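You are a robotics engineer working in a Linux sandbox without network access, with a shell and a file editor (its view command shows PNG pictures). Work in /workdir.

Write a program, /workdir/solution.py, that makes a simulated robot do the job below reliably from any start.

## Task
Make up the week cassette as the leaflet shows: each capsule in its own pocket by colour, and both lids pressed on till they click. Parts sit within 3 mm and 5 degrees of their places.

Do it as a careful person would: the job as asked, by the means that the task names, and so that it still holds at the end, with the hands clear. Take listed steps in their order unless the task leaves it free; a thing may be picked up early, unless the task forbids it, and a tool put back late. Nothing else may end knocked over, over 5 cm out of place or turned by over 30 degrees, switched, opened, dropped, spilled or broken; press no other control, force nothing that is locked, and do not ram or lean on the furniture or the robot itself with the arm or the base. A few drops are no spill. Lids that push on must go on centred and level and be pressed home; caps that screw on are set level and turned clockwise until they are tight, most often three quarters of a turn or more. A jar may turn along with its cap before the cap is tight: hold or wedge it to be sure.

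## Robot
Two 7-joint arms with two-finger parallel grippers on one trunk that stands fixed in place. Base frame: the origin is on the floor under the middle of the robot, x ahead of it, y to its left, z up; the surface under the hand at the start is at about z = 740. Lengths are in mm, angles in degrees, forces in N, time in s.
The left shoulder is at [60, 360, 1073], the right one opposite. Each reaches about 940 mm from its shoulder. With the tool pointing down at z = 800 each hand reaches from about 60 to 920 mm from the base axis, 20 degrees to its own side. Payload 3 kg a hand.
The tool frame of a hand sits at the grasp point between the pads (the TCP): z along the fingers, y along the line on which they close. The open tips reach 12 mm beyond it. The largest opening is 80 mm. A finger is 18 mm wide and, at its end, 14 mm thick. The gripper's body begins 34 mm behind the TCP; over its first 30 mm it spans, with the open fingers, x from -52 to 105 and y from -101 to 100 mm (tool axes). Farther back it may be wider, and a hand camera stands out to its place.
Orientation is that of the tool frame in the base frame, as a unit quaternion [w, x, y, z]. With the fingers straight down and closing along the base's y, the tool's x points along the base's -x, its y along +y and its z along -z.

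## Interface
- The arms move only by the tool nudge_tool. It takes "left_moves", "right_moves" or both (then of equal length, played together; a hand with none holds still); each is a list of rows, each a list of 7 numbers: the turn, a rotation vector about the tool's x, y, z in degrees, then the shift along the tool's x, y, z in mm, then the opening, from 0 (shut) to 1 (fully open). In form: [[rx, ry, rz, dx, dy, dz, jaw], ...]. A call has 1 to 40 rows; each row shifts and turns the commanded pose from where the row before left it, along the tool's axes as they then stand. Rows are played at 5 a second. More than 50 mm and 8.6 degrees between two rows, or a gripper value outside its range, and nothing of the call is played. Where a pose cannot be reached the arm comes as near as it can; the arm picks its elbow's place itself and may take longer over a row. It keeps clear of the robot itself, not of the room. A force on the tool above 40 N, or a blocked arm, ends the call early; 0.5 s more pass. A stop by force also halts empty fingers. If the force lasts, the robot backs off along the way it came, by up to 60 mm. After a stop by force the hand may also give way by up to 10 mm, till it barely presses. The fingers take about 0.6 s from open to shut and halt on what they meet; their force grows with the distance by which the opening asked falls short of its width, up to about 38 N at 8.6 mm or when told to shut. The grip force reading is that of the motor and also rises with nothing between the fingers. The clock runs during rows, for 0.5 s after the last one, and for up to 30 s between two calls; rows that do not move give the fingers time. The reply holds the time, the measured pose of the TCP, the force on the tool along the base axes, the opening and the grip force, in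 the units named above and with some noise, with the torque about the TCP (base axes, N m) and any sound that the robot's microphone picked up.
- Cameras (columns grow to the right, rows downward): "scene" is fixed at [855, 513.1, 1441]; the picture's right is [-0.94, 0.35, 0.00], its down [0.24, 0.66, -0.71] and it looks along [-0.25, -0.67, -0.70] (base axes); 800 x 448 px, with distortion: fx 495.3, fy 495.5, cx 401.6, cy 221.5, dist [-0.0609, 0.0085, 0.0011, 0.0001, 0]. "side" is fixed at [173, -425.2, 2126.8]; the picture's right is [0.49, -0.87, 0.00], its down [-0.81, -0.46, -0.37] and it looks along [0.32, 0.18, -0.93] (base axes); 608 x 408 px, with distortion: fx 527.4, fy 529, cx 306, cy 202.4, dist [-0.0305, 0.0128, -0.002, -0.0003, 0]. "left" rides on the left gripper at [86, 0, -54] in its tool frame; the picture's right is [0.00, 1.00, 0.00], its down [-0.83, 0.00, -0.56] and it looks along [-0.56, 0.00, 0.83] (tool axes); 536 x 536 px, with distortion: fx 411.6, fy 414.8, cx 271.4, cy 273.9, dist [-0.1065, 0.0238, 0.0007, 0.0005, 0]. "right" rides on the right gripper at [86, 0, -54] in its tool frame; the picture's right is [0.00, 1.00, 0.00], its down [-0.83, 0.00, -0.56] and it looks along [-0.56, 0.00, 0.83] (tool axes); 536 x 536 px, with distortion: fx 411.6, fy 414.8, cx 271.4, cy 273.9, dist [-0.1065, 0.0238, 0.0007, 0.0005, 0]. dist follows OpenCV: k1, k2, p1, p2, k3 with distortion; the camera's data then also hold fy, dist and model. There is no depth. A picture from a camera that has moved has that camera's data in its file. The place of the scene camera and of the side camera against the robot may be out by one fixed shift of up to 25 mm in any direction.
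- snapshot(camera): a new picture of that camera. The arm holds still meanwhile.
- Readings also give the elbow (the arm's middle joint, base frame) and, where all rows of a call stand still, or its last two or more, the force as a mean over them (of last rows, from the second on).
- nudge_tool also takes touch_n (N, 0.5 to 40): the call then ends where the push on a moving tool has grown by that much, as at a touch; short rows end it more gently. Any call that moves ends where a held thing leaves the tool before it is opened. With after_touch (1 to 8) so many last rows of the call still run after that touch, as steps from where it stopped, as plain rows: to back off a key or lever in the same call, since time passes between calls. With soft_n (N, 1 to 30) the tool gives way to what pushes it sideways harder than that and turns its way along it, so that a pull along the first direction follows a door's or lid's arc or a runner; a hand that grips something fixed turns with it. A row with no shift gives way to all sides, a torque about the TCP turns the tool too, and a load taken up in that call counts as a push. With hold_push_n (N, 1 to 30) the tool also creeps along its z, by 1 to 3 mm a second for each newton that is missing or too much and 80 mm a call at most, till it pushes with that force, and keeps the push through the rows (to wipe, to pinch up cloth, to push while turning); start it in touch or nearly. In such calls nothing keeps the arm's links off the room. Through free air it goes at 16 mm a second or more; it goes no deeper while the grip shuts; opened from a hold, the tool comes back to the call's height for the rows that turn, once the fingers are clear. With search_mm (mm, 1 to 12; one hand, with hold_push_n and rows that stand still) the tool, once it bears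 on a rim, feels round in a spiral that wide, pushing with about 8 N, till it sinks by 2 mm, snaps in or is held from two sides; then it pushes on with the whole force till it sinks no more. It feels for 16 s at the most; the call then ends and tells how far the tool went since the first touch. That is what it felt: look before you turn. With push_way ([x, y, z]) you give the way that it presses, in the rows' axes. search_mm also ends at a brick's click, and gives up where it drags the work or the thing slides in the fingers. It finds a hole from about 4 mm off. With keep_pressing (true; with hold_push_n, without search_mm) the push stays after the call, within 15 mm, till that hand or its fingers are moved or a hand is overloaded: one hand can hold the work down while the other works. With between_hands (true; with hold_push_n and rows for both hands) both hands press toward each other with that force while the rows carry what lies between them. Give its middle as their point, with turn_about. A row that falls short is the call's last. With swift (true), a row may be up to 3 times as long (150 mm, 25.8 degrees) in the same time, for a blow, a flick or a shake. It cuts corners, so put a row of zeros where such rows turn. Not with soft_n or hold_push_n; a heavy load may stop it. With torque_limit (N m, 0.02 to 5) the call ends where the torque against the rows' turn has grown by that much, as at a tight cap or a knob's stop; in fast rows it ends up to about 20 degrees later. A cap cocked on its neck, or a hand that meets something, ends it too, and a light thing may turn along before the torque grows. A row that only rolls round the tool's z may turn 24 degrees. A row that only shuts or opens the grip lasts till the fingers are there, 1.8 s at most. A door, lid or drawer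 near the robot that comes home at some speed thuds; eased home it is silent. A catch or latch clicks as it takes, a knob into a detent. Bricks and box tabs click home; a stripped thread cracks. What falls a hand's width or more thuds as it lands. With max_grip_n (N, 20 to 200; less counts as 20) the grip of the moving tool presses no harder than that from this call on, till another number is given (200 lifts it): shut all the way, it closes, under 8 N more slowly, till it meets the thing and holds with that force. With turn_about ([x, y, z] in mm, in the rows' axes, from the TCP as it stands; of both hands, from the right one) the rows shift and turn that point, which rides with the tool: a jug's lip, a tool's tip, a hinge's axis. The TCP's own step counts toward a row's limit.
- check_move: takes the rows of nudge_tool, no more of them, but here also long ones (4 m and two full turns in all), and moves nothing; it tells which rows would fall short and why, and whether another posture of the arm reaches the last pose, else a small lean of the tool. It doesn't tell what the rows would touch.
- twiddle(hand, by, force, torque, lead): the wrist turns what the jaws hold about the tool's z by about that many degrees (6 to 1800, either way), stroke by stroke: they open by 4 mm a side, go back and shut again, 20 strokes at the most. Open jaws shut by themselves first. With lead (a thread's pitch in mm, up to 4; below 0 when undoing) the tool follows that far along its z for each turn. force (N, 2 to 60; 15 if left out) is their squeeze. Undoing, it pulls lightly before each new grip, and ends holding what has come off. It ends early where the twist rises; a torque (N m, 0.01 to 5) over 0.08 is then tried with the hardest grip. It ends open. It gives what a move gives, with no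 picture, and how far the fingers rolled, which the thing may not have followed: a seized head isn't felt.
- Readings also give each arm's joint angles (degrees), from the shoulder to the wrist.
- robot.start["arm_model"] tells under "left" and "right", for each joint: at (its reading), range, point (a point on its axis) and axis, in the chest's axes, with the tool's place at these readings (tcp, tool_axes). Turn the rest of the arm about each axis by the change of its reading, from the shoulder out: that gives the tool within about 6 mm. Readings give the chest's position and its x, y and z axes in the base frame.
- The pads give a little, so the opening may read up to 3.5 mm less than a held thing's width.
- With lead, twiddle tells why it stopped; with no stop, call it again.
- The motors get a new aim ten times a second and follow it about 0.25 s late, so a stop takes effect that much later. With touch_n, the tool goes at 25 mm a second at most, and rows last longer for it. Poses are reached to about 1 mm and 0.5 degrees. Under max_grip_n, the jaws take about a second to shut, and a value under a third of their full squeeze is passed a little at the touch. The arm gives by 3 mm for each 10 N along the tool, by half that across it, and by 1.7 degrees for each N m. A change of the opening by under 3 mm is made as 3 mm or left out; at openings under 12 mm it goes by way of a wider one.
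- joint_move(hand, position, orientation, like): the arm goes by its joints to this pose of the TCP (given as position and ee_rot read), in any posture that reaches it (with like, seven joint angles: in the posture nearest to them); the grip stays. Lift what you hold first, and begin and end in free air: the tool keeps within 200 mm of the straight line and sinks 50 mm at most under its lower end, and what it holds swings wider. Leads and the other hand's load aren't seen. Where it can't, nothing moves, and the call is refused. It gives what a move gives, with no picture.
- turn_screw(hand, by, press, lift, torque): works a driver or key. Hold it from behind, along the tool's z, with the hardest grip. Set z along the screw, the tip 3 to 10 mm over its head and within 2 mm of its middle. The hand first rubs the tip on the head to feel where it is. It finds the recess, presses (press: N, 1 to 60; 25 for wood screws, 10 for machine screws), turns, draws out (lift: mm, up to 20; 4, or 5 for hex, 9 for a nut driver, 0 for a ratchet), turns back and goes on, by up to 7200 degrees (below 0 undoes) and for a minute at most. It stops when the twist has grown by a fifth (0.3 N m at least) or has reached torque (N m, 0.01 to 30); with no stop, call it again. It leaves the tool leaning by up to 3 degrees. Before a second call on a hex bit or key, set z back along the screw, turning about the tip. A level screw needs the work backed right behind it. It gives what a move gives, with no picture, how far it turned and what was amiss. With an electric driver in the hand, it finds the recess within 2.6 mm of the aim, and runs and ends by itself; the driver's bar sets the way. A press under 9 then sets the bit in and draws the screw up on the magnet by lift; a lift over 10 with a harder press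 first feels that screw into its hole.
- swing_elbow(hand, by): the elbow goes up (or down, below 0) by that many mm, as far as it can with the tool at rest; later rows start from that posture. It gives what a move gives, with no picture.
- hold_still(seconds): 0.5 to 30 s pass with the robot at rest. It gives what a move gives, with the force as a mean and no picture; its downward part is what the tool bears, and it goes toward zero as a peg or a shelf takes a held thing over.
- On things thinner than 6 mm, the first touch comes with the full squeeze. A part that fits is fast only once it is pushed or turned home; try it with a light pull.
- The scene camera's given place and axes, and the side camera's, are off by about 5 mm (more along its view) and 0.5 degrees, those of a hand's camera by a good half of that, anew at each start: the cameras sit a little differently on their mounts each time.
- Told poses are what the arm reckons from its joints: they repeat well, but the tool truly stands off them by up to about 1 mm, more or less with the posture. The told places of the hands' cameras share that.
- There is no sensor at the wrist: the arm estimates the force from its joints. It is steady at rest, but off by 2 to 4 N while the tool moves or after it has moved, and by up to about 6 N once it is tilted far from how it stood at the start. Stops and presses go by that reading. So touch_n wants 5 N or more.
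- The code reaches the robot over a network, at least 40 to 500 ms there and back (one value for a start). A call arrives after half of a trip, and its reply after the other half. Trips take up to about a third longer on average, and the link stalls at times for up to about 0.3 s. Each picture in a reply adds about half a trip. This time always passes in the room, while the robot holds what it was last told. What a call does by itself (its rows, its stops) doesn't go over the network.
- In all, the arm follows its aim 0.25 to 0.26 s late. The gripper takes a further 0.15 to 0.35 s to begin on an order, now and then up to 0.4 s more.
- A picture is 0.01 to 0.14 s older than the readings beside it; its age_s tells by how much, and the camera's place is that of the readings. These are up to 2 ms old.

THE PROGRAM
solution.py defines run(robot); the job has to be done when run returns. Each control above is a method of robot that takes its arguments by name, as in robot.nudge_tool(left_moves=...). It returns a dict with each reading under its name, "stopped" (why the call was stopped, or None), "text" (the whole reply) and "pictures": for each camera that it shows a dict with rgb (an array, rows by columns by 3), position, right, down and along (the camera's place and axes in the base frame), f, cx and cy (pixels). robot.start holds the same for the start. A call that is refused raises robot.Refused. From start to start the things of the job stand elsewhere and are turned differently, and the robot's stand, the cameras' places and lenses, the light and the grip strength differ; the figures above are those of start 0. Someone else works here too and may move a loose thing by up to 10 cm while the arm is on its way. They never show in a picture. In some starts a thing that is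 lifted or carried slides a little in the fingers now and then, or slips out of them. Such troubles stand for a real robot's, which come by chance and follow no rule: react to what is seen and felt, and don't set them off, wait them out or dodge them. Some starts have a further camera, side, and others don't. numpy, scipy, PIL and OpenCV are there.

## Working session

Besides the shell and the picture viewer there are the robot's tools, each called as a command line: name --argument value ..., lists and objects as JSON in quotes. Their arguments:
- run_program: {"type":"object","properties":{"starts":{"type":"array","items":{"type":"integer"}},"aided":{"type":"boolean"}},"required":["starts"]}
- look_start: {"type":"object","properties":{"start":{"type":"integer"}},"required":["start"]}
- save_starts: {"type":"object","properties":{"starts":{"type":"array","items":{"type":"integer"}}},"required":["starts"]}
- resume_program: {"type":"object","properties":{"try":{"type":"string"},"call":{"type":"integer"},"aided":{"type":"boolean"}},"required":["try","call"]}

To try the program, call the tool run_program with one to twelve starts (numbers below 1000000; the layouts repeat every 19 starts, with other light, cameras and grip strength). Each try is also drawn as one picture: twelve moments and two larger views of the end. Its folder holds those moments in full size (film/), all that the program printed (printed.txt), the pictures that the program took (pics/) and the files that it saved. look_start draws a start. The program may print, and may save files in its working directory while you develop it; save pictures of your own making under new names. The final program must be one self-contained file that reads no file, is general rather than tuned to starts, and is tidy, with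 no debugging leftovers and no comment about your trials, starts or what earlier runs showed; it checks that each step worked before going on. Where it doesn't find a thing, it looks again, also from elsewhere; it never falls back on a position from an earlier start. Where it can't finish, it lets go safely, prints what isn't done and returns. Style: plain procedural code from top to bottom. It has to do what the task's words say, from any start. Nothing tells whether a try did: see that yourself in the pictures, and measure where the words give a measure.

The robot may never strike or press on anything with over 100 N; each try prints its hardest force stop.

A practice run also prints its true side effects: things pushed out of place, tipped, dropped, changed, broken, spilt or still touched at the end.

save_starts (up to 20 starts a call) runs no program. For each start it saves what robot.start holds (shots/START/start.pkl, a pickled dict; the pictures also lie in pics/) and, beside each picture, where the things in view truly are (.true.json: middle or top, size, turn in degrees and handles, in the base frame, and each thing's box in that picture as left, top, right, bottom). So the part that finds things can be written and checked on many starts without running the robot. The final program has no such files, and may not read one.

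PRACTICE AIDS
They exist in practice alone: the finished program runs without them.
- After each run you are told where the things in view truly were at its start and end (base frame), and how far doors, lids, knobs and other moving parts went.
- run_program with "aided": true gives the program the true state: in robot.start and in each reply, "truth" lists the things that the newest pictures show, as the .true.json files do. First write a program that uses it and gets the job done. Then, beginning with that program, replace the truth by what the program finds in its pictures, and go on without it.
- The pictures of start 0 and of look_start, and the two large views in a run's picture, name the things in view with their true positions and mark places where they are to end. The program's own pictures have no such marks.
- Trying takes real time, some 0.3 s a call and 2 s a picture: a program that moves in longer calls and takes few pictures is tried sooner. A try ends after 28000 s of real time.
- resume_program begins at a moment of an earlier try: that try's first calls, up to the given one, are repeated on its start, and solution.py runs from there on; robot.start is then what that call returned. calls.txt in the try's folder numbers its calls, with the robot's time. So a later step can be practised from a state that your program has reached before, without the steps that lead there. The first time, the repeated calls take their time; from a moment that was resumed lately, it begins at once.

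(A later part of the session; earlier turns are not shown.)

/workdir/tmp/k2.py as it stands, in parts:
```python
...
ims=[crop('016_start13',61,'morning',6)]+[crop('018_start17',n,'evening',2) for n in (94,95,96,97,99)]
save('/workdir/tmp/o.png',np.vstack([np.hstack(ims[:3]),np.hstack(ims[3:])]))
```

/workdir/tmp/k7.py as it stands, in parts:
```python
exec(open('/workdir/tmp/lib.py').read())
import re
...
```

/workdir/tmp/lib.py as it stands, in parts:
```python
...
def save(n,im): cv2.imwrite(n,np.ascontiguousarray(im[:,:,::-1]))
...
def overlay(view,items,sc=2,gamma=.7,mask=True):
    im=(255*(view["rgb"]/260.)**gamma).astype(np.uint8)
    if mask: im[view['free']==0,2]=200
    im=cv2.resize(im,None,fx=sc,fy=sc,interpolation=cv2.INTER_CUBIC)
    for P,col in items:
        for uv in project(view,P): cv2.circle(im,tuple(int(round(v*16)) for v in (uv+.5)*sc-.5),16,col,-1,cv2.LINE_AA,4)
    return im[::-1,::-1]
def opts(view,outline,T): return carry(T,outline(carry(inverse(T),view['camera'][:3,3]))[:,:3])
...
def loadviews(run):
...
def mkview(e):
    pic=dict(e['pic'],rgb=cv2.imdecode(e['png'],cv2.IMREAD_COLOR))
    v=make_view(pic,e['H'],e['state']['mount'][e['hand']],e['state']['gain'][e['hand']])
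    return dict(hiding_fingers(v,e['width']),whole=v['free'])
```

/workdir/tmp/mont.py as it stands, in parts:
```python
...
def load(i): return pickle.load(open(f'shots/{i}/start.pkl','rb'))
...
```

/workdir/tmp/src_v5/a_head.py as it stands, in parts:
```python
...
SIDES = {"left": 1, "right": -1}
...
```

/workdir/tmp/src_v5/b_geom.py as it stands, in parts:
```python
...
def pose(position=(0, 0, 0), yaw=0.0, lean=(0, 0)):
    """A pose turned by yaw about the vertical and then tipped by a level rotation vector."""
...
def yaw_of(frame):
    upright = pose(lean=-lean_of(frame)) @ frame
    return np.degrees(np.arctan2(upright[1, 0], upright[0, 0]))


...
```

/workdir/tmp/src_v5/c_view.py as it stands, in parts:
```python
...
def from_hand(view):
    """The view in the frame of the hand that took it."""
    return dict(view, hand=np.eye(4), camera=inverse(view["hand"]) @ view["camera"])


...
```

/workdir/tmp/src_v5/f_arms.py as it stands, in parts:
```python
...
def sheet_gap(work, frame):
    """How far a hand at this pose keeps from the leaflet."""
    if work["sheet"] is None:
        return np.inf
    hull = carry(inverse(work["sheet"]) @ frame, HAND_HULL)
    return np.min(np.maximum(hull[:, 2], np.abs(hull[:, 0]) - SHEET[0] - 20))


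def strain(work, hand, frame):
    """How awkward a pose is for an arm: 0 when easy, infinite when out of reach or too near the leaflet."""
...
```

run_program --starts '[1,2,8,9,16,3]' --aided true

```text
start 1: the program ran to its end; ended at 2371 s after 1272 calls; force stops 0; side effects: none; picture: runs/020_start1/film.png
truly, at the start (base frame, mm): week cassette middle [618.0, -96.0, 747.0], turned 158.0 degrees; morning strip middle [423.0, -302.0, 749.0], turned -106.0 degrees; moringa capsule middle [578.0, 199.0, 749.0], turned 128.0 degrees; beetroot capsule middle [700.0, 223.0, 749.0], turned 10.0 degrees; moringa capsule middle [576.0, 146.0, 749.0], turned 6.0 degrees; beetroot capsule middle [702.0, 173.0, 749.0], turned 10.0 degrees; moringa capsule middle [480.0, 161.0, 745.0], turned 169.0 degrees; calcium capsule middle [760.0, 225.0, 749.0], turned -4.0 degrees; calcium capsule middle [768.0, 154.0, 749.0], turned 46.0 degrees; evening strip middle [640.0, -367.0, 753.0], turned -88.0 degrees; black seed capsule middle [638.0, 270.0, 749.0], turned -4.0 degrees; calcium capsule middle [722.0, 313.0, 749.0], turned 172.0 degrees; black seed capsule middle [652.0, 221.0, 749.0], turned 113.0 degrees; beetroot capsule middle [697.0, 272.0, 749.0], turned -4.0 degrees; black seed capsule middle [642.0, 170.0, 749.0], turned -4.0 degrees; moringa capsule middle [402.0, 120.0, 745.0], turned -68.0 degrees
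truly, at the end (base frame, mm): week cassette middle [619.0, -95.0, 747.0], turned 157.0 degrees; morning strip middle [612.0, -124.0, 755.0], turned 157.0 degrees; moringa capsule middle [630.0, -131.0, 758.0], turned 68.0 degrees; beetroot capsule middle [608.0, -123.0, 758.0], turned -113.0 degrees; moringa capsule middle [592.0, -50.0, 758.0], turned -113.0 degrees; beetroot capsule middle [630.0, -67.0, 758.0], turned -113.0 degrees; moringa capsule middle [589.0, -114.0, 758.0], turned 67.0 degrees; calcium capsule middle [548.0, -98.0, 758.0], turned -112.0 degrees; calcium capsule middle [569.0, -105.0, 758.0], turned -113.0 degrees; evening strip middle [635.0, -69.0, 755.0], turned 157.0 degrees; black seed capsule middle [611.0, -57.0, 758.0], turned -113.0 degrees; calcium capsule middle [672.0, -83.0, 758.0], turned -113.0 degrees; black seed capsule middle [652.0, -75.0, 758.0], turned 67.0 degrees; beetroot capsule middle [650.0, -138.0, 758.0], turned -114.0 degrees; black seed capsule middle [570.0, -41.0, 758.0], turned -112.0 degrees; moringa capsule middle [670.0, -149.0, 758.0], turned -113.0 degrees
Not done: the evening lid

start 2: the program ran to its end; ended at 1225 s after 701 calls; force stops 0; side effects: none; picture: runs/020_start2/film.png
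truly, at the start (base frame, mm): week cassette middle [681.0, -155.0, 747.0], turned -66.0 degrees; morning strip middle [429.0, -335.0, 749.0], turned 106.0 degrees; moringa capsule middle [476.0, 53.0, 745.0], turned 43.0 degrees; beetroot capsule middle [687.0, 172.0, 749.0], turned 12.0 degrees; moringa capsule middle [586.0, 115.0, 749.0], turned -21.0 degrees; beetroot capsule middle [705.0, 109.0, 749.0], turned 104.0 degrees; moringa capsule middle [606.0, 46.0, 749.0], turned -77.0 degrees; calcium capsule middle [747.0, 177.0, 749.0], turned -2.0 degrees; calcium capsule middle [768.0, 109.0, 749.0], turned -179.0 degrees; evening strip middle [631.0, -421.0, 753.0], turned -90.0 degrees; black seed capsule middle [623.0, 216.0, 749.0], turned -2.0 degrees; calcium capsule middle [718.0, 262.0, 749.0], turned 94.0 degrees; black seed capsule middle [639.0, 166.0, 749.0], turned -105.0 degrees; beetroot capsule middle [683.0, 222.0, 749.0], turned -2.0 degrees; black seed capsule middle [632.0, 117.0, 749.0], turned -2.0 degrees; moringa capsule middle [556.0, 177.0, 749.0], turned -173.0 degrees
truly, at the end (base frame, mm): week cassette middle [681.0, -154.0, 747.0], turned -66.0 degrees; morning strip middle [707.0, -138.0, 755.0], turned -66.0 degrees; moringa capsule middle [700.0, -121.0, 758.0], turned 25.0 degrees; beetroot capsule middle [652.0, -167.0, 758.0], turned -156.0 degrees; moringa capsule middle [673.0, -206.0, 758.0], turned -156.0 degrees; beetroot capsule middle [689.0, -102.0, 758.0], turned 24.0 degrees; moringa capsule middle [682.0, -82.0, 758.0], turned -156.0 degrees; calcium capsule middle [637.0, -128.0, 758.0], turned -156.0 degrees; calcium capsule middle [735.0, -203.0, 758.0], turned 24.0 degrees; evening strip middle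 [652.0, -164.0, 755.0], turned -66.0 degrees; black seed capsule middle [680.0, -227.0, 758.0], turned 24.0 degrees; calcium capsule middle [726.0, -182.0, 758.0], turned 25.0 degrees; black seed capsule middle [646.0, -146.0, 758.0], turned -156.0 degrees; beetroot capsule middle [710.0, -142.0, 758.0], turned -156.0 degrees; black seed capsule middle [625.0, -107.0, 758.0], turned 24.0 degrees; moringa capsule middle [717.0, -163.0, 758.0], turned -156.0 degrees
The cassette is made up and both lids have clicked.

start 8: the program ran to its end; ended at 1229 s after 744 calls; force stops 2, the hardest at 40 N; side effects: none; picture: runs/020_start8/film.png
truly, at the start (base frame, mm): week cassette middle [600.0, -214.0, 747.0], turned 176.0 degrees; morning strip middle [550.0, -454.0, 753.0], turned -98.0 degrees; moringa capsule middle [559.0, 145.0, 749.0], turned 125.0 degrees; beetroot capsule middle [695.0, 150.0, 749.0], turned 7.0 degrees; moringa capsule middle [465.0, 19.0, 745.0], turned -69.0 degrees; beetroot capsule middle [695.0, 100.0, 749.0], turned 7.0 degrees; moringa capsule middle [508.0, -10.0, 745.0], turned 85.0 degrees; calcium capsule middle [721.0, 125.0, 749.0], turned 178.0 degrees; calcium capsule middle [755.0, 100.0, 749.0], turned 7.0 degrees; evening strip middle [618.0, -464.0, 753.0], turned -98.0 degrees; black seed capsule middle [625.0, 243.0, 749.0], turned 147.0 degrees; calcium capsule middle [779.0, 244.0, 750.0], turned -73.0 degrees; black seed capsule middle [623.0, 175.0, 749.0], turned -130.0 degrees; beetroot capsule middle [695.0, 200.0, 749.0], turned -7.0 degrees; black seed capsule middle [635.0, 100.0, 749.0], turned -7.0 degrees; moringa capsule middle [552.0, 244.0, 750.0], turned 73.0 degrees
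truly, at the end (base frame, mm): week cassette middle [600.0, -215.0, 747.0], turned 177.0 degrees; morning strip middle [603.0, -245.0, 755.0], turned 177.0 degrees; moringa capsule middle [665.0, -247.0, 758.0], turned 86.0 degrees; beetroot capsule middle [601.0, -187.0, 758.0], turned -93.0 degrees; moringa capsule middle [556.0, -185.0, 758.0], turned -93.0 degrees; beetroot capsule middle [644.0, -247.0, 758.0], turned 87.0 degrees; moringa capsule middle [622.0, -245.0, 758.0], turned 87.0 degrees; calcium capsule middle [556.0, -241.0, 758.0], turned 87.0 degrees; calcium capsule middle [534.0, -241.0, 758.0], turned -93.0 degrees; evening strip middle [605.0, -186.0, 755.0], turned 177.0 degrees; black seed capsule middle [536.0, -182.0, 758.0], turned 87.0 degrees; calcium capsule middle [645.0, -188.0, 758.0], turned -94.0 degrees; black seed capsule middle [579.0, -184.0, 758.0], turned -93.0 degrees; beetroot capsule middle [599.0, -246.0, 758.0], turned -91.0 degrees; black seed capsule middle [622.0, -186.0, 758.0], turned -93.0 degrees; moringa capsule middle [578.0, -242.0, 758.0], turned 88.0 degrees
Not done: the morning lid

start 9: the program ran to its end; ended at 1495 s after 771 calls; force stops 0; side effects: none; picture: runs/020_start9/film.png
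truly, at the start (base frame, mm): week cassette middle [616.0, -265.0, 747.0], turned -92.0 degrees; morning strip middle [594.0, -558.0, 753.0], turned -92.0 degrees; moringa capsule middle [484.0, 97.0, 745.0], turned -78.0 degrees; beetroot capsule middle [695.0, 100.0, 749.0], turned 7.0 degrees; moringa capsule middle [558.0, 34.0, 749.0], turned 146.0 degrees; beetroot capsule middle [701.0, 63.0, 749.0], turned 164.0 degrees; moringa capsule middle [567.0, -44.0, 749.0], turned 172.0 degrees; calcium capsule middle [776.0, 122.0, 749.0], turned -160.0 degrees; calcium capsule middle [757.0, 28.0, 749.0], turned 121.0 degrees; evening strip middle [650.0, -569.0, 753.0], turned -89.0 degrees; black seed capsule middle [627.0, 217.0, 745.0], turned -2.0 degrees; calcium capsule middle [753.0, 193.0, 749.0], turned 37.0 degrees; black seed capsule middle [670.0, 156.0, 749.0], turned 143.0 degrees; beetroot capsule middle [699.0, 199.0, 749.0], turned 166.0 degrees; black seed capsule middle [612.0, 41.0, 749.0], turned -168.0 degrees; moringa capsule middle [437.0, 127.0, 745.0], turned 151.0 degrees
truly, at the end (base frame, mm): week cassette middle [616.0, -265.0, 747.0], turned -91.0 degrees; morning strip middle [645.0, -261.0, 755.0], turned -91.0 degrees; moringa capsule middle [648.0, -199.0, 758.0], turned 178.0 degrees; beetroot capsule middle [646.0, -266.0, 758.0], turned -2.0 degrees; moringa capsule middle [646.0, -288.0, 758.0], turned -2.0 degrees; beetroot capsule middle [645.0, -221.0, 758.0], turned -2.0 degrees; moringa capsule middle [585.0, -308.0, 758.0], turned 179.0 degrees; calcium capsule middle [644.0, -332.0, 758.0], turned -3.0 degrees; calcium capsule middle [645.0, -309.0, 758.0], turned 0.0 degrees; evening strip middle [586.0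, -260.0, 755.0], turned -91.0 degrees; black seed capsule middle [585.0, -331.0, 758.0], turned -1.0 degrees; calcium capsule middle [585.0, -222.0, 758.0], turned -1.0 degrees; black seed capsule middle [585.0, -287.0, 758.0], turned 1.0 degrees; beetroot capsule middle [588.0, -265.0, 758.0], turned -1.0 degrees; black seed capsule middle [586.0, -199.0, 758.0], turned 178.0 degrees; moringa capsule middle [646.0, -243.0, 758.0], turned -3.0 degrees
The cassette is made up and both lids have clicked.

start 16: the program ran to its end; ended at 1282 s after 751 calls; force stops 0; side effects: none; picture: runs/020_start16/film.png
truly, at the start (base frame, mm): week cassette middle [643.0, -121.0, 747.0], turned 83.0 degrees; morning strip middle [438.0, -298.0, 749.0], turned 115.0 degrees; moringa capsule middle [552.0, 220.0, 749.0], turned 80.0 degrees; beetroot capsule middle [690.0, 182.0, 749.0], turned -74.0 degrees; moringa capsule middle [470.0, 65.0, 745.0], turned 30.0 degrees; beetroot capsule middle [712.0, 129.0, 749.0], turned -33.0 degrees; moringa capsule middle [509.0, 65.0, 745.0], turned 91.0 degrees; calcium capsule middle [766.0, 191.0, 749.0], turned -9.0 degrees; calcium capsule middle [766.0, 108.0, 749.0], turned 68.0 degrees; evening strip middle [631.0, -371.0, 753.0], turned -90.0 degrees; black seed capsule middle [648.0, 245.0, 749.0], turned -9.0 degrees; calcium capsule middle [759.0, 258.0, 749.0], turned 154.0 degrees; black seed capsule middle [646.0, 195.0, 749.0], turned -9.0 degrees; beetroot capsule middle [687.0, 232.0, 749.0], turned -22.0 degrees; black seed capsule middle [644.0, 145.0, 749.0], turned -9.0 degrees; moringa capsule middle [466.0, 166.0, 745.0], turned -49.0 degrees
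truly, at the end (base frame, mm): week cassette middle [645.0, -122.0, 747.0], turned 83.0 degrees; morning strip middle [614.0, -122.0, 755.0], turned 83.0 degrees; moringa capsule middle [619.0, -96.0, 758.0], turned 173.0 degrees; beetroot capsule middle [608.0, -163.0, 758.0], turned -7.0 degrees; moringa capsule middle [613.0, -140.0, 758.0], turned 175.0 degrees; beetroot capsule middle [615.0, -119.0, 758.0], turned -8.0 degrees; moringa capsule middle [682.0, -82.0, 758.0], turned 173.0 degrees; calcium capsule middle [622.0, -53.0, 758.0], turned -7.0 degrees; calcium capsule middle [671.0, -169.0, 758.0], turned -7.0 degrees; evening strip middle [675.0, -130.0, 755.0], turned 83.0 degrees; black seed capsule middle [674.0, -147.0, 758.0], turned -9.0 degrees; calcium capsule middle [619.0, -74.0, 758.0], turned -7.0 degrees; black seed capsule middle [679.0, -105.0, 758.0], turned -7.0 degrees; beetroot capsule middle [677.0, -127.0, 758.0], turned -7.0 degrees; black seed capsule middle [684.0, -61.0, 758.0], turned -8.0 degrees; moringa capsule middle [606.0, -183.0, 758.0], turned 172.0 degrees
The cassette is made up and both lids have clicked.

start 3: the program ran to its end; ended at 2450 s after 1233 calls; force stops 0; side effects: none; picture: runs/020_start3/film.png
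truly, at the start (base frame, mm): week cassette middle [643.0, -177.0, 747.0], turned -100.0 degrees; morning strip middle [441.0, -377.0, 749.0], turned 88.0 degrees; moringa capsule middle [580.0, 119.0, 749.0], turned 0.0 degrees; beetroot capsule middle [700.0, 120.0, 749.0], turned 7.0 degrees; moringa capsule middle [486.0, 113.0, 745.0], turned -13.0 degrees; beetroot capsule middle [724.0, 69.0, 749.0], turned -59.0 degrees; moringa capsule middle [500.0, 13.0, 745.0], turned 49.0 degrees; calcium capsule middle [760.0, 120.0, 749.0], turned -7.0 degrees; calcium capsule middle [760.0, 70.0, 749.0], turned 7.0 degrees; evening strip middle [637.0, -501.0, 753.0], turned -92.0 degrees; black seed capsule middle [639.0, 169.0, 749.0], turned -7.0 degrees; calcium capsule middle [744.0, 176.0, 749.0], turned 156.0 degrees; black seed capsule middle [640.0, 119.0, 749.0], turned -7.0 degrees; beetroot capsule middle [683.0, 152.0, 749.0], turned -159.0 degrees; black seed capsule middle [655.0, 86.0, 749.0], turned 133.0 degrees; moringa capsule middle [602.0, 199.0, 749.0], turned -97.0 degrees
truly, at the end (base frame, mm): week cassette middle [643.0, -178.0, 747.0], turned -100.0 degrees; morning strip middle [673.0, -179.0, 755.0], turned -100.0 degrees; moringa capsule middle [670.0, -205.0, 758.0], turned -8.0 degrees; beetroot capsule middle [673.0, -183.0, 758.0], turned -9.0 degrees; moringa capsule middle [676.0, -162.0, 758.0], turned 170.0 degrees; beetroot capsule middle [678.0, -141.0, 758.0], turned 168.0 degrees; moringa capsule middle [683.0, -119.0, 758.0], turned -11.0 degrees; calcium capsule middle [620.0, -130.0, 758.0], turned -10.0 degrees; calcium capsule middle [665.0, -227.0, 758.0], turned -10.0 degrees; evening strip middle [614.0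, -169.0, 755.0], turned -100.0 degrees; black seed capsule middle [559.0, -232.0, 753.0], turned -63.0 degrees; calcium capsule middle [663.0, -248.0, 758.0], turned -11.0 degrees; black seed capsule middle [610.0, -194.0, 758.0], turned -10.0 degrees; beetroot capsule middle [612.0, -174.0, 758.0], turned 171.0 degrees; black seed capsule middle [617.0, -150.0, 758.0], turned 170.0 degrees; moringa capsule middle [606.0, -217.0, 758.0], turned 171.0 degrees
Not done: evening pocket 7, the lids
```

```bash
cd /workdir; python3 tmp/ev.py runs/020_start*; for s in 1 8; do echo "== $s"; sed -n '/=== lids/,$p' runs/020_start$s/log.txt | grep -v "touch" | sed 's/   #[0-9]*    #.*#\([0-9]*\) /#\1 /' | grep -v "^capsules\|^parts\|^settle" | cut -c1-190 | head -64; done
```

```text
020_start1 13 capsules, worst 2.9 mm 1 deg  ; mishaps 19 strokes 0 snaps 1 real slips 2 fake 5
020_start16 13 capsules, worst 2.6 mm 2 deg  ; mishaps 5 strokes 3 snaps 2 real slips 0 fake 5
020_start2 13 capsules, worst 2.4 mm 1 deg  ; mishaps 5 strokes 0 snaps 2 real slips 0 fake 3
020_start3 13 capsules, worst 43.4 mm 53 deg CAPSULE black seed capsule evening6 [  1.8 -43.3] z753 skew -53 ; mishaps 19 strokes 2 snaps 0 real slips 0 fake 3
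020_start8 13 capsules, worst 2.8 mm 2 deg  ; mishaps 5 strokes 0 snaps 1 real slips 0 fake 5
020_start9 13 capsules, worst 2.3 mm 2 deg  ; mishaps 6 strokes 0 snaps 2 real slips 0 fake 5
== 1
=== lids 1521.2
   #201 part (712.2 -363.7 747.3 y92.7 l0.9,-1.2) 1.08 T[611 -124 755 y158 t0]
   #202 part (710.9 -366.5 751.1 y92.3 l-0.4,0.1) 1.01 T[611 -124 755 y158 t0]
grasp (0.4 0.2 -0.0 y0.2 l0.0,-0.1)
FAKE SLIP lid (710.5 -366.2 804.5 y92.5 l-0.2,0.1) 0.0
MISHAP
#211 lids 1.04(781.0 -365.6 752.3 y92.4 l-0.0,3.9) 0.86(713.8 -369.2 749.0 y92.4 l-0.2,6.3)
   #212 part (713.6 -361.7 747.4 y92.5 l0.2,-1.2) 1.0 T[611 -124 755 y158 t0]
   #213 part (712.2 -366.3 751.3 y92.3 l-0.3,-0.1) 1.01 T[611 -124 755 y158 t0]
grasp (-0.4 -0.4 -0.0 y0.1 l0.1,-0.2)
FAKE SLIP lid (712.2 -365.8 804.7 y92.4 l-0.2,-0.0) 0.0
MISHAP
#222 lids 1.01(780.5 -364.7 752.3 y92.3 l-0.2,4.2) 0.83(713.8 -366.4 750.0 y92.7 l-0.1,6.5)
   #223 part (714.7 -361.6 747.4 y92.6 l0.1,-1.0) 1.01 T[611 -124 755 y158 t0]
   #224 part (713.4 -365.9 751.2 y92.5 l-0.2,0.4) 1.02 T[611 -124 755 y158 t0]
grasp (-0.0 -0.7 1.5 y-0.0 l0.0,-0.1)
   #225 held (-0.0 0.0 -16.4 y0.0 l0.0,0.1) 1.0 (-2.1 -0.2 -15.5 y0.1 l-0.1,-0.3) 0.96
   #226 held (-0.0 0.0 -16.4 y0.0 l0.0,0.1) 0.95 (0.4 0.7 -16.6 y-0.0 l0.4,-3.4) 0.88
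   #227 held (-0.0 0.0 -16.4 y0.0 l0.0,0.1) 1.0 (-2.1 0.1 -14.8 y-0.4 l0.0,-2.3) 0.91
cassette (619.5 -94.1 754.1 y157.5 l-0.1,0.1) 0.92 0.62 T[619 -95 747 y158 t0]
strip under lid (0.2 -0.4 0.1 y-0.2 l-0.0,0.0) 0.97
lowered (-0.2 0.8 2.8 y0.0 l-0.1,-0.4) [0.1, -0.3, 2.7] None
pressed 18 (-0.8 0.6 2.0 y0.0 l-0.1,-0.5) [0.6, -0.4, 2.5]
pressed 28 (-1.2 0.5 -0.8 y0.2 l0.0,0.1) [-1.6, -0.8, 1.8]
pressed 37 (-2.1 0.0 -1.0 y0.2 l-0.2,-0.2) [-1.7, -2.1, 5.3]
   #228 held (-0.0 0.0 -16.4 y0.0 l0.0,0.1) 0.78 (-1.0 0.7 -16.9 y-0.1 l0.4,-2.4) 0.83
   #229 held (-0.0 0.0 -16.4 y0.0 l0.0,0.1) 0.73 (-4.9 -0.5 -15.7 y0.9 l-0.1,14.3) 0.95
cassette (620.5 -94.0 754.5 y157.8 l-0.4,-0.0) 0.97 0.63 T[619 -95 747 y158 t0]
strip under lid (0.4 -0.3 -0.2 y-0.0 l0.0,-0.0) 0.99
lowered (-0.9 0.0 -0.6 y0.4 l0.1,0.3) [-2.4, -2.8, 4.6] None
heard snap
pressed 18 (-1.3 0.1 -2.1 y0.4 l0.1,-0.1) [-0.7, -1.7, 0.2]
   #230 part (782.7 -360.7 746.8 y92.7 l0.9,-1.2) 1.08 T[612 -124 755 y157 t0]
   #231 part (781.0 -364.9 751.6 y92.3 l0.0,-0.1) 1.02 T[612 -124 755 y157 t0]
off goal right (780.9 -364.9 788.5 y92.3 l0.0,-0.1) (776.8 -365.3 790.9 y92.4 l-0.1,-0.2) [-4.6, 50.9, 5.2, 83.8, -5.8, 45.3, -89.7]
off goal right (780.9 -364.9 788.5 y92.3 l0.0,-0.1) (776.0 -364.7 791.0 y92.4 l-0.1,-0.2) [-4.6, 50.8, 5.2, 84.1, -5.8, 45.2, -89.6]
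off goal right (780.9 -364.9 788.5 y92.3 l0.0,-0.1) (777.5 -364.7 791.1 y92.4 l0.3,0.2) [-4.8, 51.3, 5.5, 83.1, -5.6, 46.1, -89.9]
off goal right (780.9 -364.9 788.5 y92.3 l0.0,-0.1) (776.2 -365.1 790.6 y91.9 l-0.1,-0.1) [-4.6, 50.9, 5.2, 83.9, -5.7, 45.3, -89.2]
off goal right (780.9 -364.9 788.5 y92.3 l0.0,-0.1) (776.3 -365.2 790.6 y92.4 l-0.1,-0.2) [-4.6, 50.9, 5.3, 83.9, -5.8, 45.3, -89.7]
MISHAP
#240 lids 0.91(780.8 -365.7 752.2 y92.4 l-0.0,3.9)
   #241 part (782.2 -358.8 748.6 y92.9 l1.5,-0.8) 1.0 T[612 -124 755 y157 t0]
   #242 part (780.9 -364.9 752.1 y92.3 l-0.0,-0.4) 1.01 T[612 -124 755 y157 t0]
off goal right (780.7 -364.9 789.0 y92.3 l-0.0,-0.4) (776.8 -364.9 791.1 y92.3 l0.2,-0.2) [1.3, 50.8, -2.1, 83.8, 2.5, 45.3, -94.1]
off goal right (780.7 -364.9 789.0 y92.3 l-0.0,-0.4) (776.9 -364.7 790.9 y92.3 l-0.2,-0.5) [1.6, 50.7, -2.3, 84.2, 2.3, 44.6, -93.8]
MISHAP
#251 lids 0.81(780.6 -365.0 752.6 y92.3 l-0.1,4.2)
   #252 part (782.8 -360.4 747.4 y92.7 l0.8,-1.1) 1.1 T[612 -124 755 y157 t0]
   #253 part (781.1 -365.0 751.8 y92.3 l-0.0,-0.3) 1.01 T[612 -124 755 y157 t0]
off goal right (780.9 -364.9 788.7 y92.3 l-0.0,-0.3) (776.6 -365.0 790.7 y92.3 l-0.2,-0.2) [8.3, 51.4, -10.7, 83.8, 11.5, 45.6, -98.7]
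off goal right (780.9 -364.9 788.7 y92.3 l-0.0,-0.3) (776.7 -364.9 791.0 y92.3 l0.3,-0.6) [8.0, 51.2, -10.5, 84.2, 11.8, 45.1, -99.0]
off goal right (780.9 -364.9 788.7 y92.3 l-0.0,-0.3) (777.4 -365.2 791.2 y92.3 l-0.2,-0.2) [8.2, 51.5, -10.7, 83.5, 11.5, 45.8, -98.7]
off goal right (780.9 -364.9 788.7 y92.3 l-0.0,-0.3) (776.7 -364.4 791.2 y92.1 l-0.1,-1.0) [8.3, 51.1, -10.6, 84.6, 11.6, 44.4, -98.8]
MISHAP
#262 lids 0.71(782.4 -366.0 750.4 y92.5 l0.1,3.1)
   #263 part (782.2 -363.5 748.2 y93.0 l1.6,-0.9) 1.04 T[612 -124 755 y157 t0]
   #264 part (781.0 -364.9 751.6 y92.3 l0.1,-0.1) 1.0 T[612 -124 755 y157 t0]
off goal right (780.9 -365.0 788.5 y92.3 l0.1,-0.1) (776.5 -364.7 791.0 y92.4 l0.1,-0.1) [14.3, 52.8, -18.5, 83.3, 20.3, 47.2, -103.6]
off goal right (780.9 -365.0 788.5 y92.3 l0.1,-0.1) (776.5 -364.9 790.9 y92.3 l0.1,-0.1) [14.3, 52.8, -18.5, 83.2, 20.3, 47.2, -103.6]
off goal right (780.9 -365.0 788.5 y92.3 l0.1,-0.1) (776.5 -364.9 790.9 y92.3 l0.1,-0.1) [14.3, 52.8, -18.5, 83.2, 20.3, 47.2, -103.6]
off goal right (780.9 -365.0 788.5 y92.3 l0.1,-0.1) (777.2 -365.6 791.0 y92.4 l0.1,-0.1) [14.2, 52.9, -18.5, 83.0, 20.3, 47.3, -103.6]
off goal right (780.9 -365.0 788.5 y92.3 l0.1,-0.1) (776.6 -364.9 791.1 y92.4 l0.1,-0.1) [14.3, 52.8, -18.5, 83.3, 20.3, 47.2, -103.6]
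MISHAP
CONTORTED [32.8, 4.5, -51.1, 134.9, 5.4, 42.4, -22.3]
== 8
=== lids 922.8
   #132 part (694.6 -434.7 748.7 y77.2 l1.1,-1.0) 1.04 T[602 -246 755 y176 t0]
   #133 part (693.6 -435.4 751.2 y76.6 l0.1,0.2) 1.01 T[602 -246 755 y176 t0]
grasp (-0.1 0.2 0.2 y-0.2 l-0.0,-0.5)
FAKE SLIP lid (693.3 -437.0 805.1 y76.4 l0.5,-0.1) 0.0
MISHAP
CONTORTED [31.3, 4.3, -49.8, 134.6, 4.8, 42.8, -21.9]
now [-15.8, 3.0, -2.7, 134.4, 0.6, 42.9, -19.0] None
#142 lids 0.87(756.3 -487.2 751.5 y80.8 l-0.9,3.9) 0.83(693.4 -435.5 749.6 y76.2 l2.0,6.6)
   #143 part (757.6 -483.8 748.3 y81.9 l0.6,-1.0) 1.13 T[602 -246 755 y176 t0]
   #144 part (755.7 -487.0 751.9 y81.5 l0.0,-0.1) 1.0 T[602 -246 755 y176 t0]
grasp (0.3 0.4 -0.3 y-0.2 l0.0,-0.0)
   #145 held (1.8 0.0 -14.6 y0.0 l0.0,0.0) 0.98 (1.5 -0.1 -15.0 y-0.1 l0.0,-0.0) 0.95
FAKE SLIP lid (541.3 -242.2 803.7 y-3.6 l-0.1,-0.2) 0.0
MISHAP
#154 lids 0.90(609.5 -247.6 755.7 y176.4 l-4.4,0.3) 0.81(692.8 -435.1 754.2 y76.1 l3.2,11.4) 0.48(516.3 -444.5 777.8 y82.3 l6.2,0.5)
   #155 part (605.1 -245.4 767.6 y-2.8 l0.6,6.0) 0.84 T[602 -245 755 y176 t0]
   #156 part (606.6 -244.6 765.3 y-3.3 l2.0,5.2) 0.79 T[602 -245 755 y176 t0]
grasp (1.0 0.2 1.6 y0.0 l0.1,-0.1)
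   #157 held (1.2 0.0 -16.5 y0.0 l0.0,0.1) 0.64 (-1.8 0.1 -20.0 y-0.3 l-0.2,-7.4) 0.93
   #158 held (-1.8 0.1 -20.0 y-0.3 l-0.2,-7.4) 0.82 (-1.9 -0.0 -19.8 y-0.3 l-0.4,-6.7) 0.8
   #159 held (-1.8 0.1 -20.0 y-0.3 l-0.2,-7.4) 0.75 (0.2 0.5 -20.8 y0.4 l-0.1,-5.3) 0.86
cassette (599.8 -215.0 754.2 y176.2 l-0.3,-0.1) 0.88 0.61 T[600 -215 747 y177 t0]
strip under lid (0.1 -0.4 0.1 y0.2 l0.0,0.0) 0.86
lowered (0.4 0.6 -2.2 y-0.0 l-0.0,-0.4) [2.2, 0.5, 4.2] None
pressed 18 (1.9 0.7 -4.1 y-0.2 l-0.1,-0.6) [2.3, 0.6, 2.4]
pressed 28 (2.0 0.8 -4.1 y-0.3 l0.1,-0.5) [2.7, 0.3, 1.2]
pressed 37 (2.2 0.3 -4.0 y-0.4 l0.2,-0.8) [3.4, -0.1, 4.0]
   #160 held (-1.8 0.1 -20.0 y-0.3 l-0.2,-7.4) 0.76 (-2.6 -0.0 -21.2 y-0.2 l-0.5,-6.4) 0.77
   #161 held (-1.8 0.1 -20.0 y-0.3 l-0.2,-7.4) 0.77 (-0.5 0.2 -21.3 y0.4 l-0.2,-7.9) 0.79
cassette (600.2 -214.9 754.4 y176.4 l-0.5,-0.0) 0.87 0.61 T[600 -215 747 y177 t0]
strip under lid (0.0 -0.3 0.1 y0.1 l0.0,0.0) 0.9
lowered (0.6 0.1 -2.9 y0.1 l0.2,-0.0) [1.5, 0.7, 1.4] None
pressed 18 (2.3 0.3 -4.3 y0.0 l0.2,-0.6) [0.7, 0.3, 1.2]
pressed 28 (1.9 0.1 -4.4 y0.0 l0.2,-0.7) [-0.3, 1.3, 3.6]
stopped right in row 13 (right hand): the force on the tool passed its limit at 40 N (the readings are from after the stop); the commanded pose is now the measured one (605.7 -245.4 781.5 y-
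pressed 37 (3.6 -0.2 -4.2 y-0.1 l0.1,-0.8) [-0.7, 0.6, 5.3]
   #162 held (-1.8 0.1 -20.0 y-0.3 l-0.2,-7.4) 0.78 (-2.2 -0.3 -21.3 y-0.7 l-0.4,-6.0) 0.8
   #163 held (-1.8 0.1 -20.0 y-0.3 l-0.2,-7.4) 0.84 (-0.1 -0.7 -19.4 y-0.5 l-0.4,-5.6) 0.89
cassette (600.7 -214.8 754.3 y176.5 l-0.5,-0.2) 0.88 0.61 T[600 -215 747 y177 t0]
strip under lid (-0.6 -0.3 0.1 y-0.0 l0.0,0.0) 0.89
lowered (1.0 0.1 -2.8 y-0.1 l-0.1,0.4) [0.5, 1.2, 1.9] None
pressed 18 (1.7 0.2 -3.9 y-0.2 l0.2,-0.1) [-0.4, 0.4, 4.0]
pressed 28 (1.8 0.5 -4.1 y-0.2 l0.1,-0.1) [0.5, 0.0, 4.5]
stopped right in row 14 (right hand): the force on the tool passed its limit at 40 N (the readings are from after the stop); the commanded pose is now the measured one (607.0 -244.8 781.4 y-
pressed 37 (3.8 0.3 -4.2 y-0.3 l0.1,-0.5) [-0.4, -0.1, 6.5]
   #164 part (694.1 -430.3 748.9 y76.3 l1.3,-1.0) 1.08 T[603 -245 755 y177 t0]
   #165 part (692.5 -433.4 751.5 y75.7 l0.1,-0.1) 1.01 T[603 -245 755 y177 t0]
grasp (-0.2 -1.2 -0.0 y-0.0 l-0.4,0.0)
   #166 held (2.4 0.0 -14.9 y0.0 l0.0,-0.0) 0.9 (1.6 0.0 -14.6 y-0.1 l0.1,-0.3) 0.96
   #167 held (2.4 0.0 -14.9 y0.0 l0.0,-0.0) 0.88 (2.0 -0.5 -18.0 y0.3 l-0.2,-1.7) 0.96
   #168 held (2.4 0.0 -14.9 y0.0 l0.0,-0.0) 0.96 (1.6 -0.7 -14.9 y0.5 l-0.5,-0.9) 0.9
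cassette (600.8 -214.6 754.3 y177.1 l-0.4,-0.1) 0.85 0.62 T[601 -215 747 y177 t0]
strip under lid (0.5 0.7 0.2 y-0.3 l-0.0,-0.0) 0.92
lowered (0.5 -0.3 0.8 y0.3 l-0.1,-0.0) [1.7, -0.8, 0.3] None
pressed 18 (1.1 -0.1 0.4 y0.3 l-0.0,-0.0) [2.8, -0.4, 1.4]
heard snap
pressed 28 (1.5 0.3 -3.3 y0.3 l-0.0,-0.0) [1.3, -0.5, 0.5]
   #169 final lid morning (-0.7 0.9 3.9 y1.9 l-1.2,-3.4) 0.48
   #170 final lid evening (1.3 0.0 2.0 y-0.3 l-1.3,-0.0) 0.89
```

```bash
cd /workdir; cat > tmp/show.py <<'EOF'
exec(open('/workdir/tmp/lib.py').read())
E=loadviews(sys.argv[1]); ims=[]
for n in map(int,sys.argv[2:]):
    im=np.ascontiguousarray(overlay(mkview(E[n]),[],sc=1,gamma=.8,mask=False)); cv2.putText(im,str(n),(5,20),0,.7,(255,0,0),2); ims.append(im)
while len(ims)%3 and len(ims)>3: ims.append(ims[0]*0)
save('/workdir/tmp/o.png',np.vstack([np.hstack(ims[i:i+3]) for i in range(0,len(ims),3)]))
EOF
python3 tmp/show.py 020_start8 155 156 157 159 161 169
```

```text
(no output)
```

View /workdir/tmp/o.png

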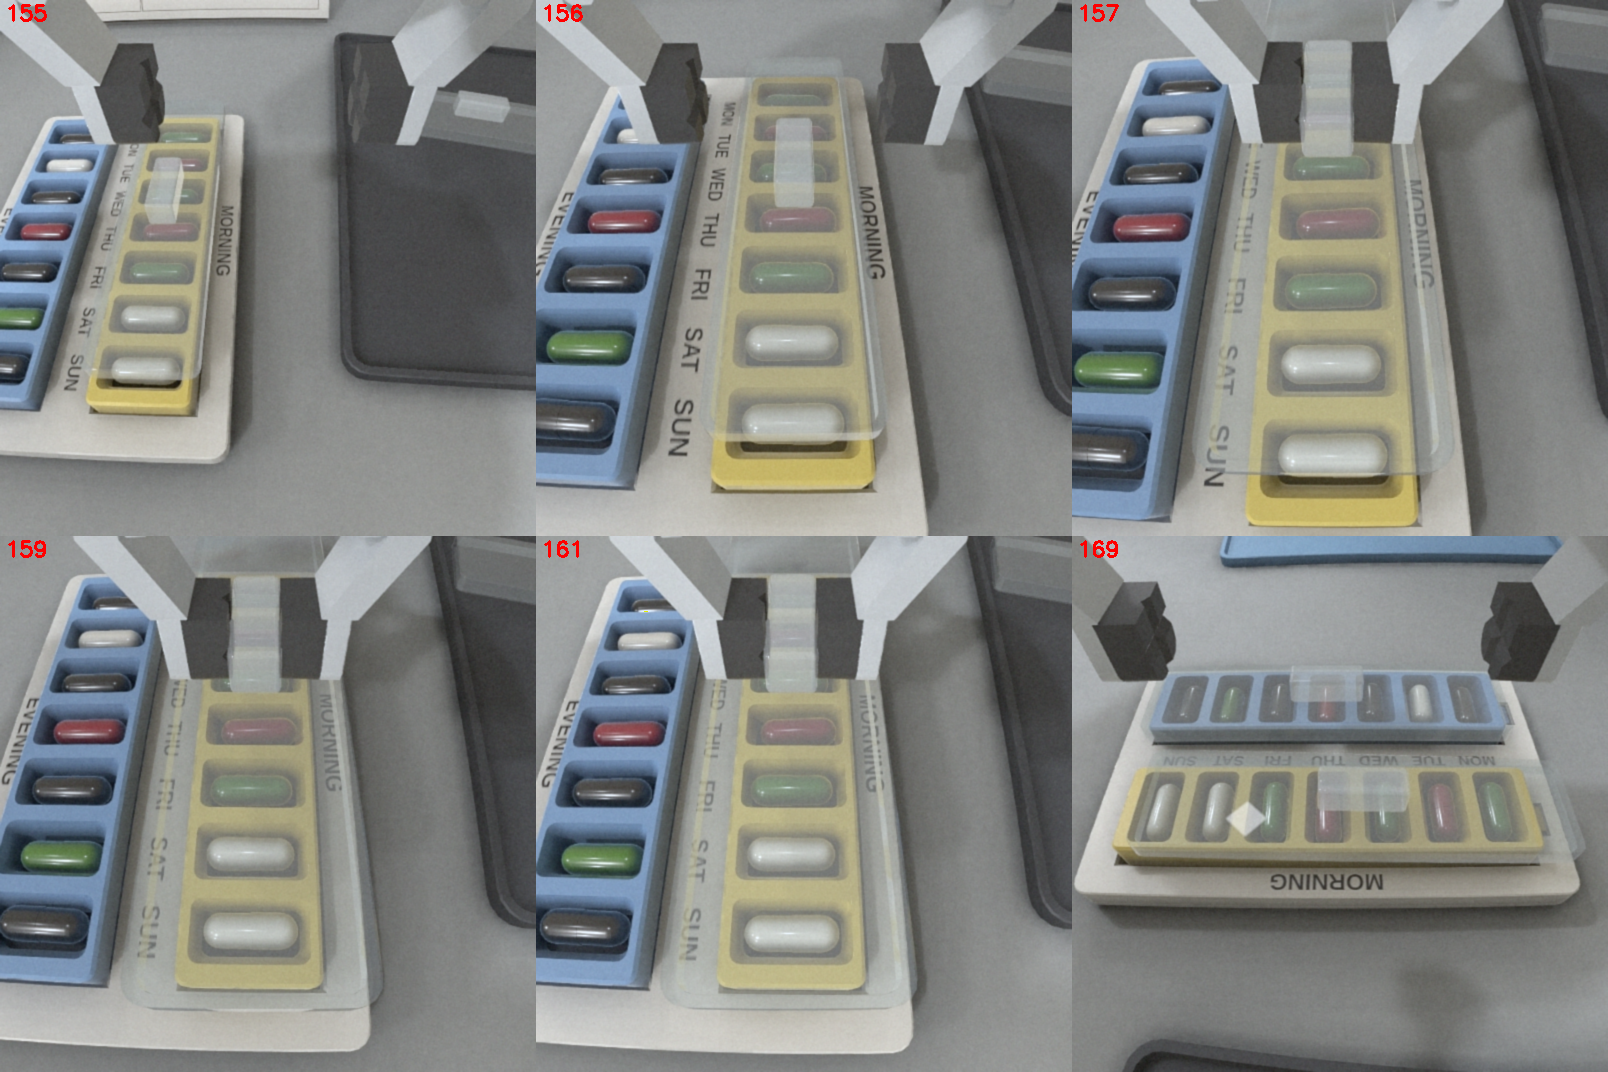

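```bash
cd /workdir; cat > tmp/m1.py <<'EOF'
exec(open('/workdir/tmp/lib.py').read())
E=loadviews('020_start8'); ims=[]
print(E[157]['state']['mount']['right'][:3,3])
for n,T in ((156,pose((606.6,-244.6,765.3),-3.3,(2,5.2))),(157,pose((-1.8,.1,-20),-.3,(-.2,-7.4))),(161,pose((-1.8,.1,-20),-.3,(-.2,-7.4)))):
    v=mkview(E[n]); 
    if n!=156: v=from_hand(v)
    ims.append(overlay(v,[(opts(v,lid_outline,T),(255,0,0))],sc=2,mask=False)[:,260:840])
save('/workdir/tmp/o.png',np.hstack(ims))
EOF
python3 tmp/m1.py
```

```text
[-84.87  -1.97  54.29]
```

View /workdir/tmp/o.png

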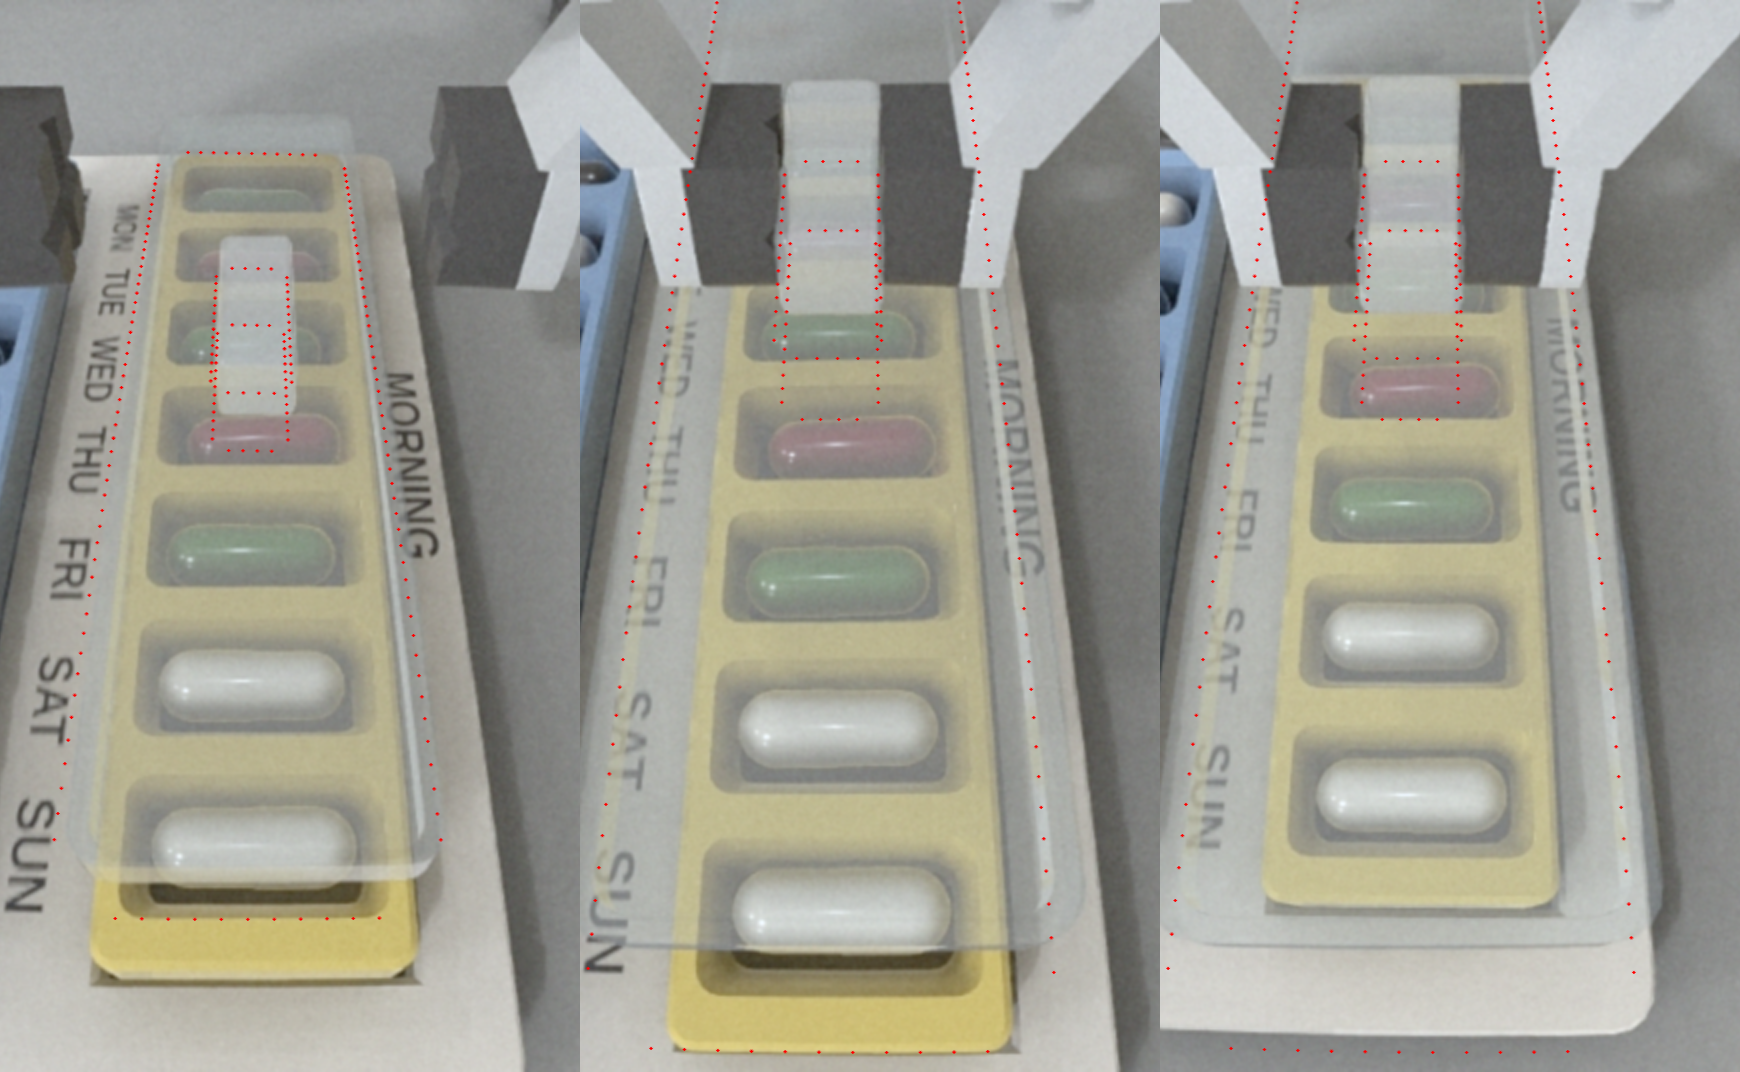

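```bash
cd /workdir; cat > tmp/m2.py <<'EOF'
exec(open('/workdir/tmp/lib.py').read())
seen=set()
for d in sorted(glob.glob('/workdir/runs/0[12]*_start*'),reverse=True):
    n=int(d.split('start')[1])%19
    if n in seen or not os.path.exists(d+'/views.pkl'): continue
    f=open(d+'/views.pkl','rb'); e=None
    try:
        for k in range(14): e=pickle.load(f)
    except EOFError: continue
    w=dict(e['state'],shoulder={h:np.array([60.,360*SIDES[h],1073]) for h in SIDES})
    if w['sheet'] is None or not w['lids']: continue
    seen.add(n); out=[]
    for l in w['lids']:
        g=pose((*l[:2,3],766.7),yaw_of(l)); out.append('lid(%d %d) gap %.0f strain %.1f'%(*l[:2,3],max(sheet_gap(w,g),sheet_gap(w,g@pose(yaw=180))),min(strain(w,'right',g),strain(w,'right',g@pose(yaw=180)))))
    print(n,'sheet',w['sheet'][:2,3].round(),'yaw %.0f'%np.degrees(np.arctan2(-w['sheet'][1,2],-w['sheet'][0,2])),*out)
EOF
python3 tmp/m2.py | sort -n; grep -n "FAKE SLIP capsule" -A12 runs/020_start3/log.txt | grep -v "cassette\|pocket\|parts\|lids" | cut -c1-230 | tail -22;  sed -n '/=== pocket evening 6/,$p' runs/020_start3/log.txt | grep -v "cassette\| pocket\|parts\|lids" | cut -c1-200 | head -40
```

```text
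0 sheet [ 842. -195.] yaw -1 lid(778 -462) gap -3 strain inf lid(702 -480) gap 62 strain 0.3
1 sheet [835. -99.] yaw 0 lid(780 -365) gap -0 strain inf lid(712 -369) gap 51 strain 0.2
2 sheet [ 845. -113.] yaw -1 lid(769 -426) gap 52 strain 0.2 lid(700 -425) gap 65 strain 0.3
3 sheet [ 831. -216.] yaw 1 lid(778 -509) gap 35 strain 0.3 lid(708 -507) gap 52 strain 0.3
4 sheet [838. -73.] yaw -0 lid(768 -378) gap 48 strain 0.2 lid(697 -375) gap 62 strain 0.2
6 sheet [ 887. -202.] yaw -1 lid(740 -481) gap 63 strain 0.2 lid(812 -496) gap 57 strain 0.2
7 sheet [846. -89.] yaw -1 lid(790 -381) gap 31 strain 0.2 lid(718 -381) gap 51 strain 0.2
8 sheet [ 842. -150.] yaw -2 lid(754 -488) gap 65 strain 0.2 lid(692 -437) gap 59 strain 0.2
9 sheet [ 832. -200.] yaw 3 lid(804 -571) gap 91 strain 1.3 lid(718 -551) gap 83 strain 0.3
10 sheet [ 837. -132.] yaw -0 lid(776 -451) gap 50 strain 0.3 lid(707 -454) gap 55 strain 0.3
11 sheet [ 890. -196.] yaw 2 lid(761 -489) gap 63 strain 0.3 lid(835 -491) gap 37 strain 2.8
12 sheet [ 846. -271.] yaw 1 lid(776 -576) gap 34 strain 0.3 lid(705 -582) gap 71 strain 0.3
13 sheet [ 826. -134.] yaw -1 lid(755 -457) gap 56 strain 0.2 lid(685 -451) gap 65 strain 0.2
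15 sheet [ 891. -146.] yaw -1 lid(802 -362) gap 15 strain 1.9 lid(733 -353) gap 74 strain 0.2
16 sheet [835. -58.] yaw -0 lid(768 -372) gap 50 strain 0.2 lid(691 -417) gap 95 strain 0.3
17 sheet [ 891. -133.] yaw -1 lid(763 -425) gap 49 strain 0.2
153:FAKE SLIP capsule (760.3 120.2 795.2 y-6.5 l-0.1,-0.2) 0.0
154-MISHAP
157-capsules gre[601 198] bla[639 168] bla[656  85] bla[639 118] red[683 150] whi[762 119]
--
231:FAKE SLIP capsule (600.1 -237.9 805.4 y-9.9 l-9.0,-8.1) 0.0
234-MISHAP
237-capsules
   #124    #125 capsule left black (639.3 169.2 749.3 y172.7 l0.0,0.3) 1.0 T[639 169 749 y-7 t0]
  grasp (-0.0 0.0 8.6 y180.0 l-0.0,-0.0) open 18.4 depth 3.8
  held (-0.1 0.2 -8.5 y-179.7 l-0.1,-0.0) 8.9
FAKE SLIP capsule (600.1 -237.9 805.4 y-9.9 l-9.0,-8.1) 0.0
MISHAP
capsules
MISHAP
CONTORTED [28.7, 4.3, -47.3, 134.7, 5.1, 42.5, -22.3]
now [-14.4, 2.9, -4.1, 134.6, 0.6, 42.6, -18.9] None
capsules bla[ 560 -231]
   #153 capsule not there (559.9 -231.1 744.7 y122.6 l-0.0,-0.0)
MISHAP
capsules
MISHAP
capsules
MISHAP
capsules bla[ 559 -231]
   #193 capsule not there (559.4 -231.3 744.7 y116.6 l0.0,0.0)
MISHAP
capsules
MISHAP
capsules
MISHAP
capsules bla[ 560 -232]
CONTORTED [27.4, 4.0, -45.8, 134.6, 4.3, 42.9, -21.6]
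now [-13.9, 3.0, -4.5, 134.6, 0.4, 42.6, -18.7] None
off goal left (557.1 -230.8 823.3 y-15.3 l0.0,0.0) (554.3 -230.0 820.2 y-15.3 l0.0,0.0) [36.4, 61.7, 22.5, 62.7, -22.9, 59.7, 44.2]
   #237 capsule not there (560.0 -231.6 744.7 y119.7 l-0.0,-0.0)
MISHAP
capsules
MISHAP
capsules bla[ 560 -231]
   #264 capsule not there (560.3 -230.8 744.7 y122.8 l-0.0,-0.0)
MISHAP
capsules
MISHAP
capsules
MISHAP
capsules bla[ 560 -231]
   #304 capsule not there (559.9 -231.5 744.7 y119.3 l0.0,0.0)
```

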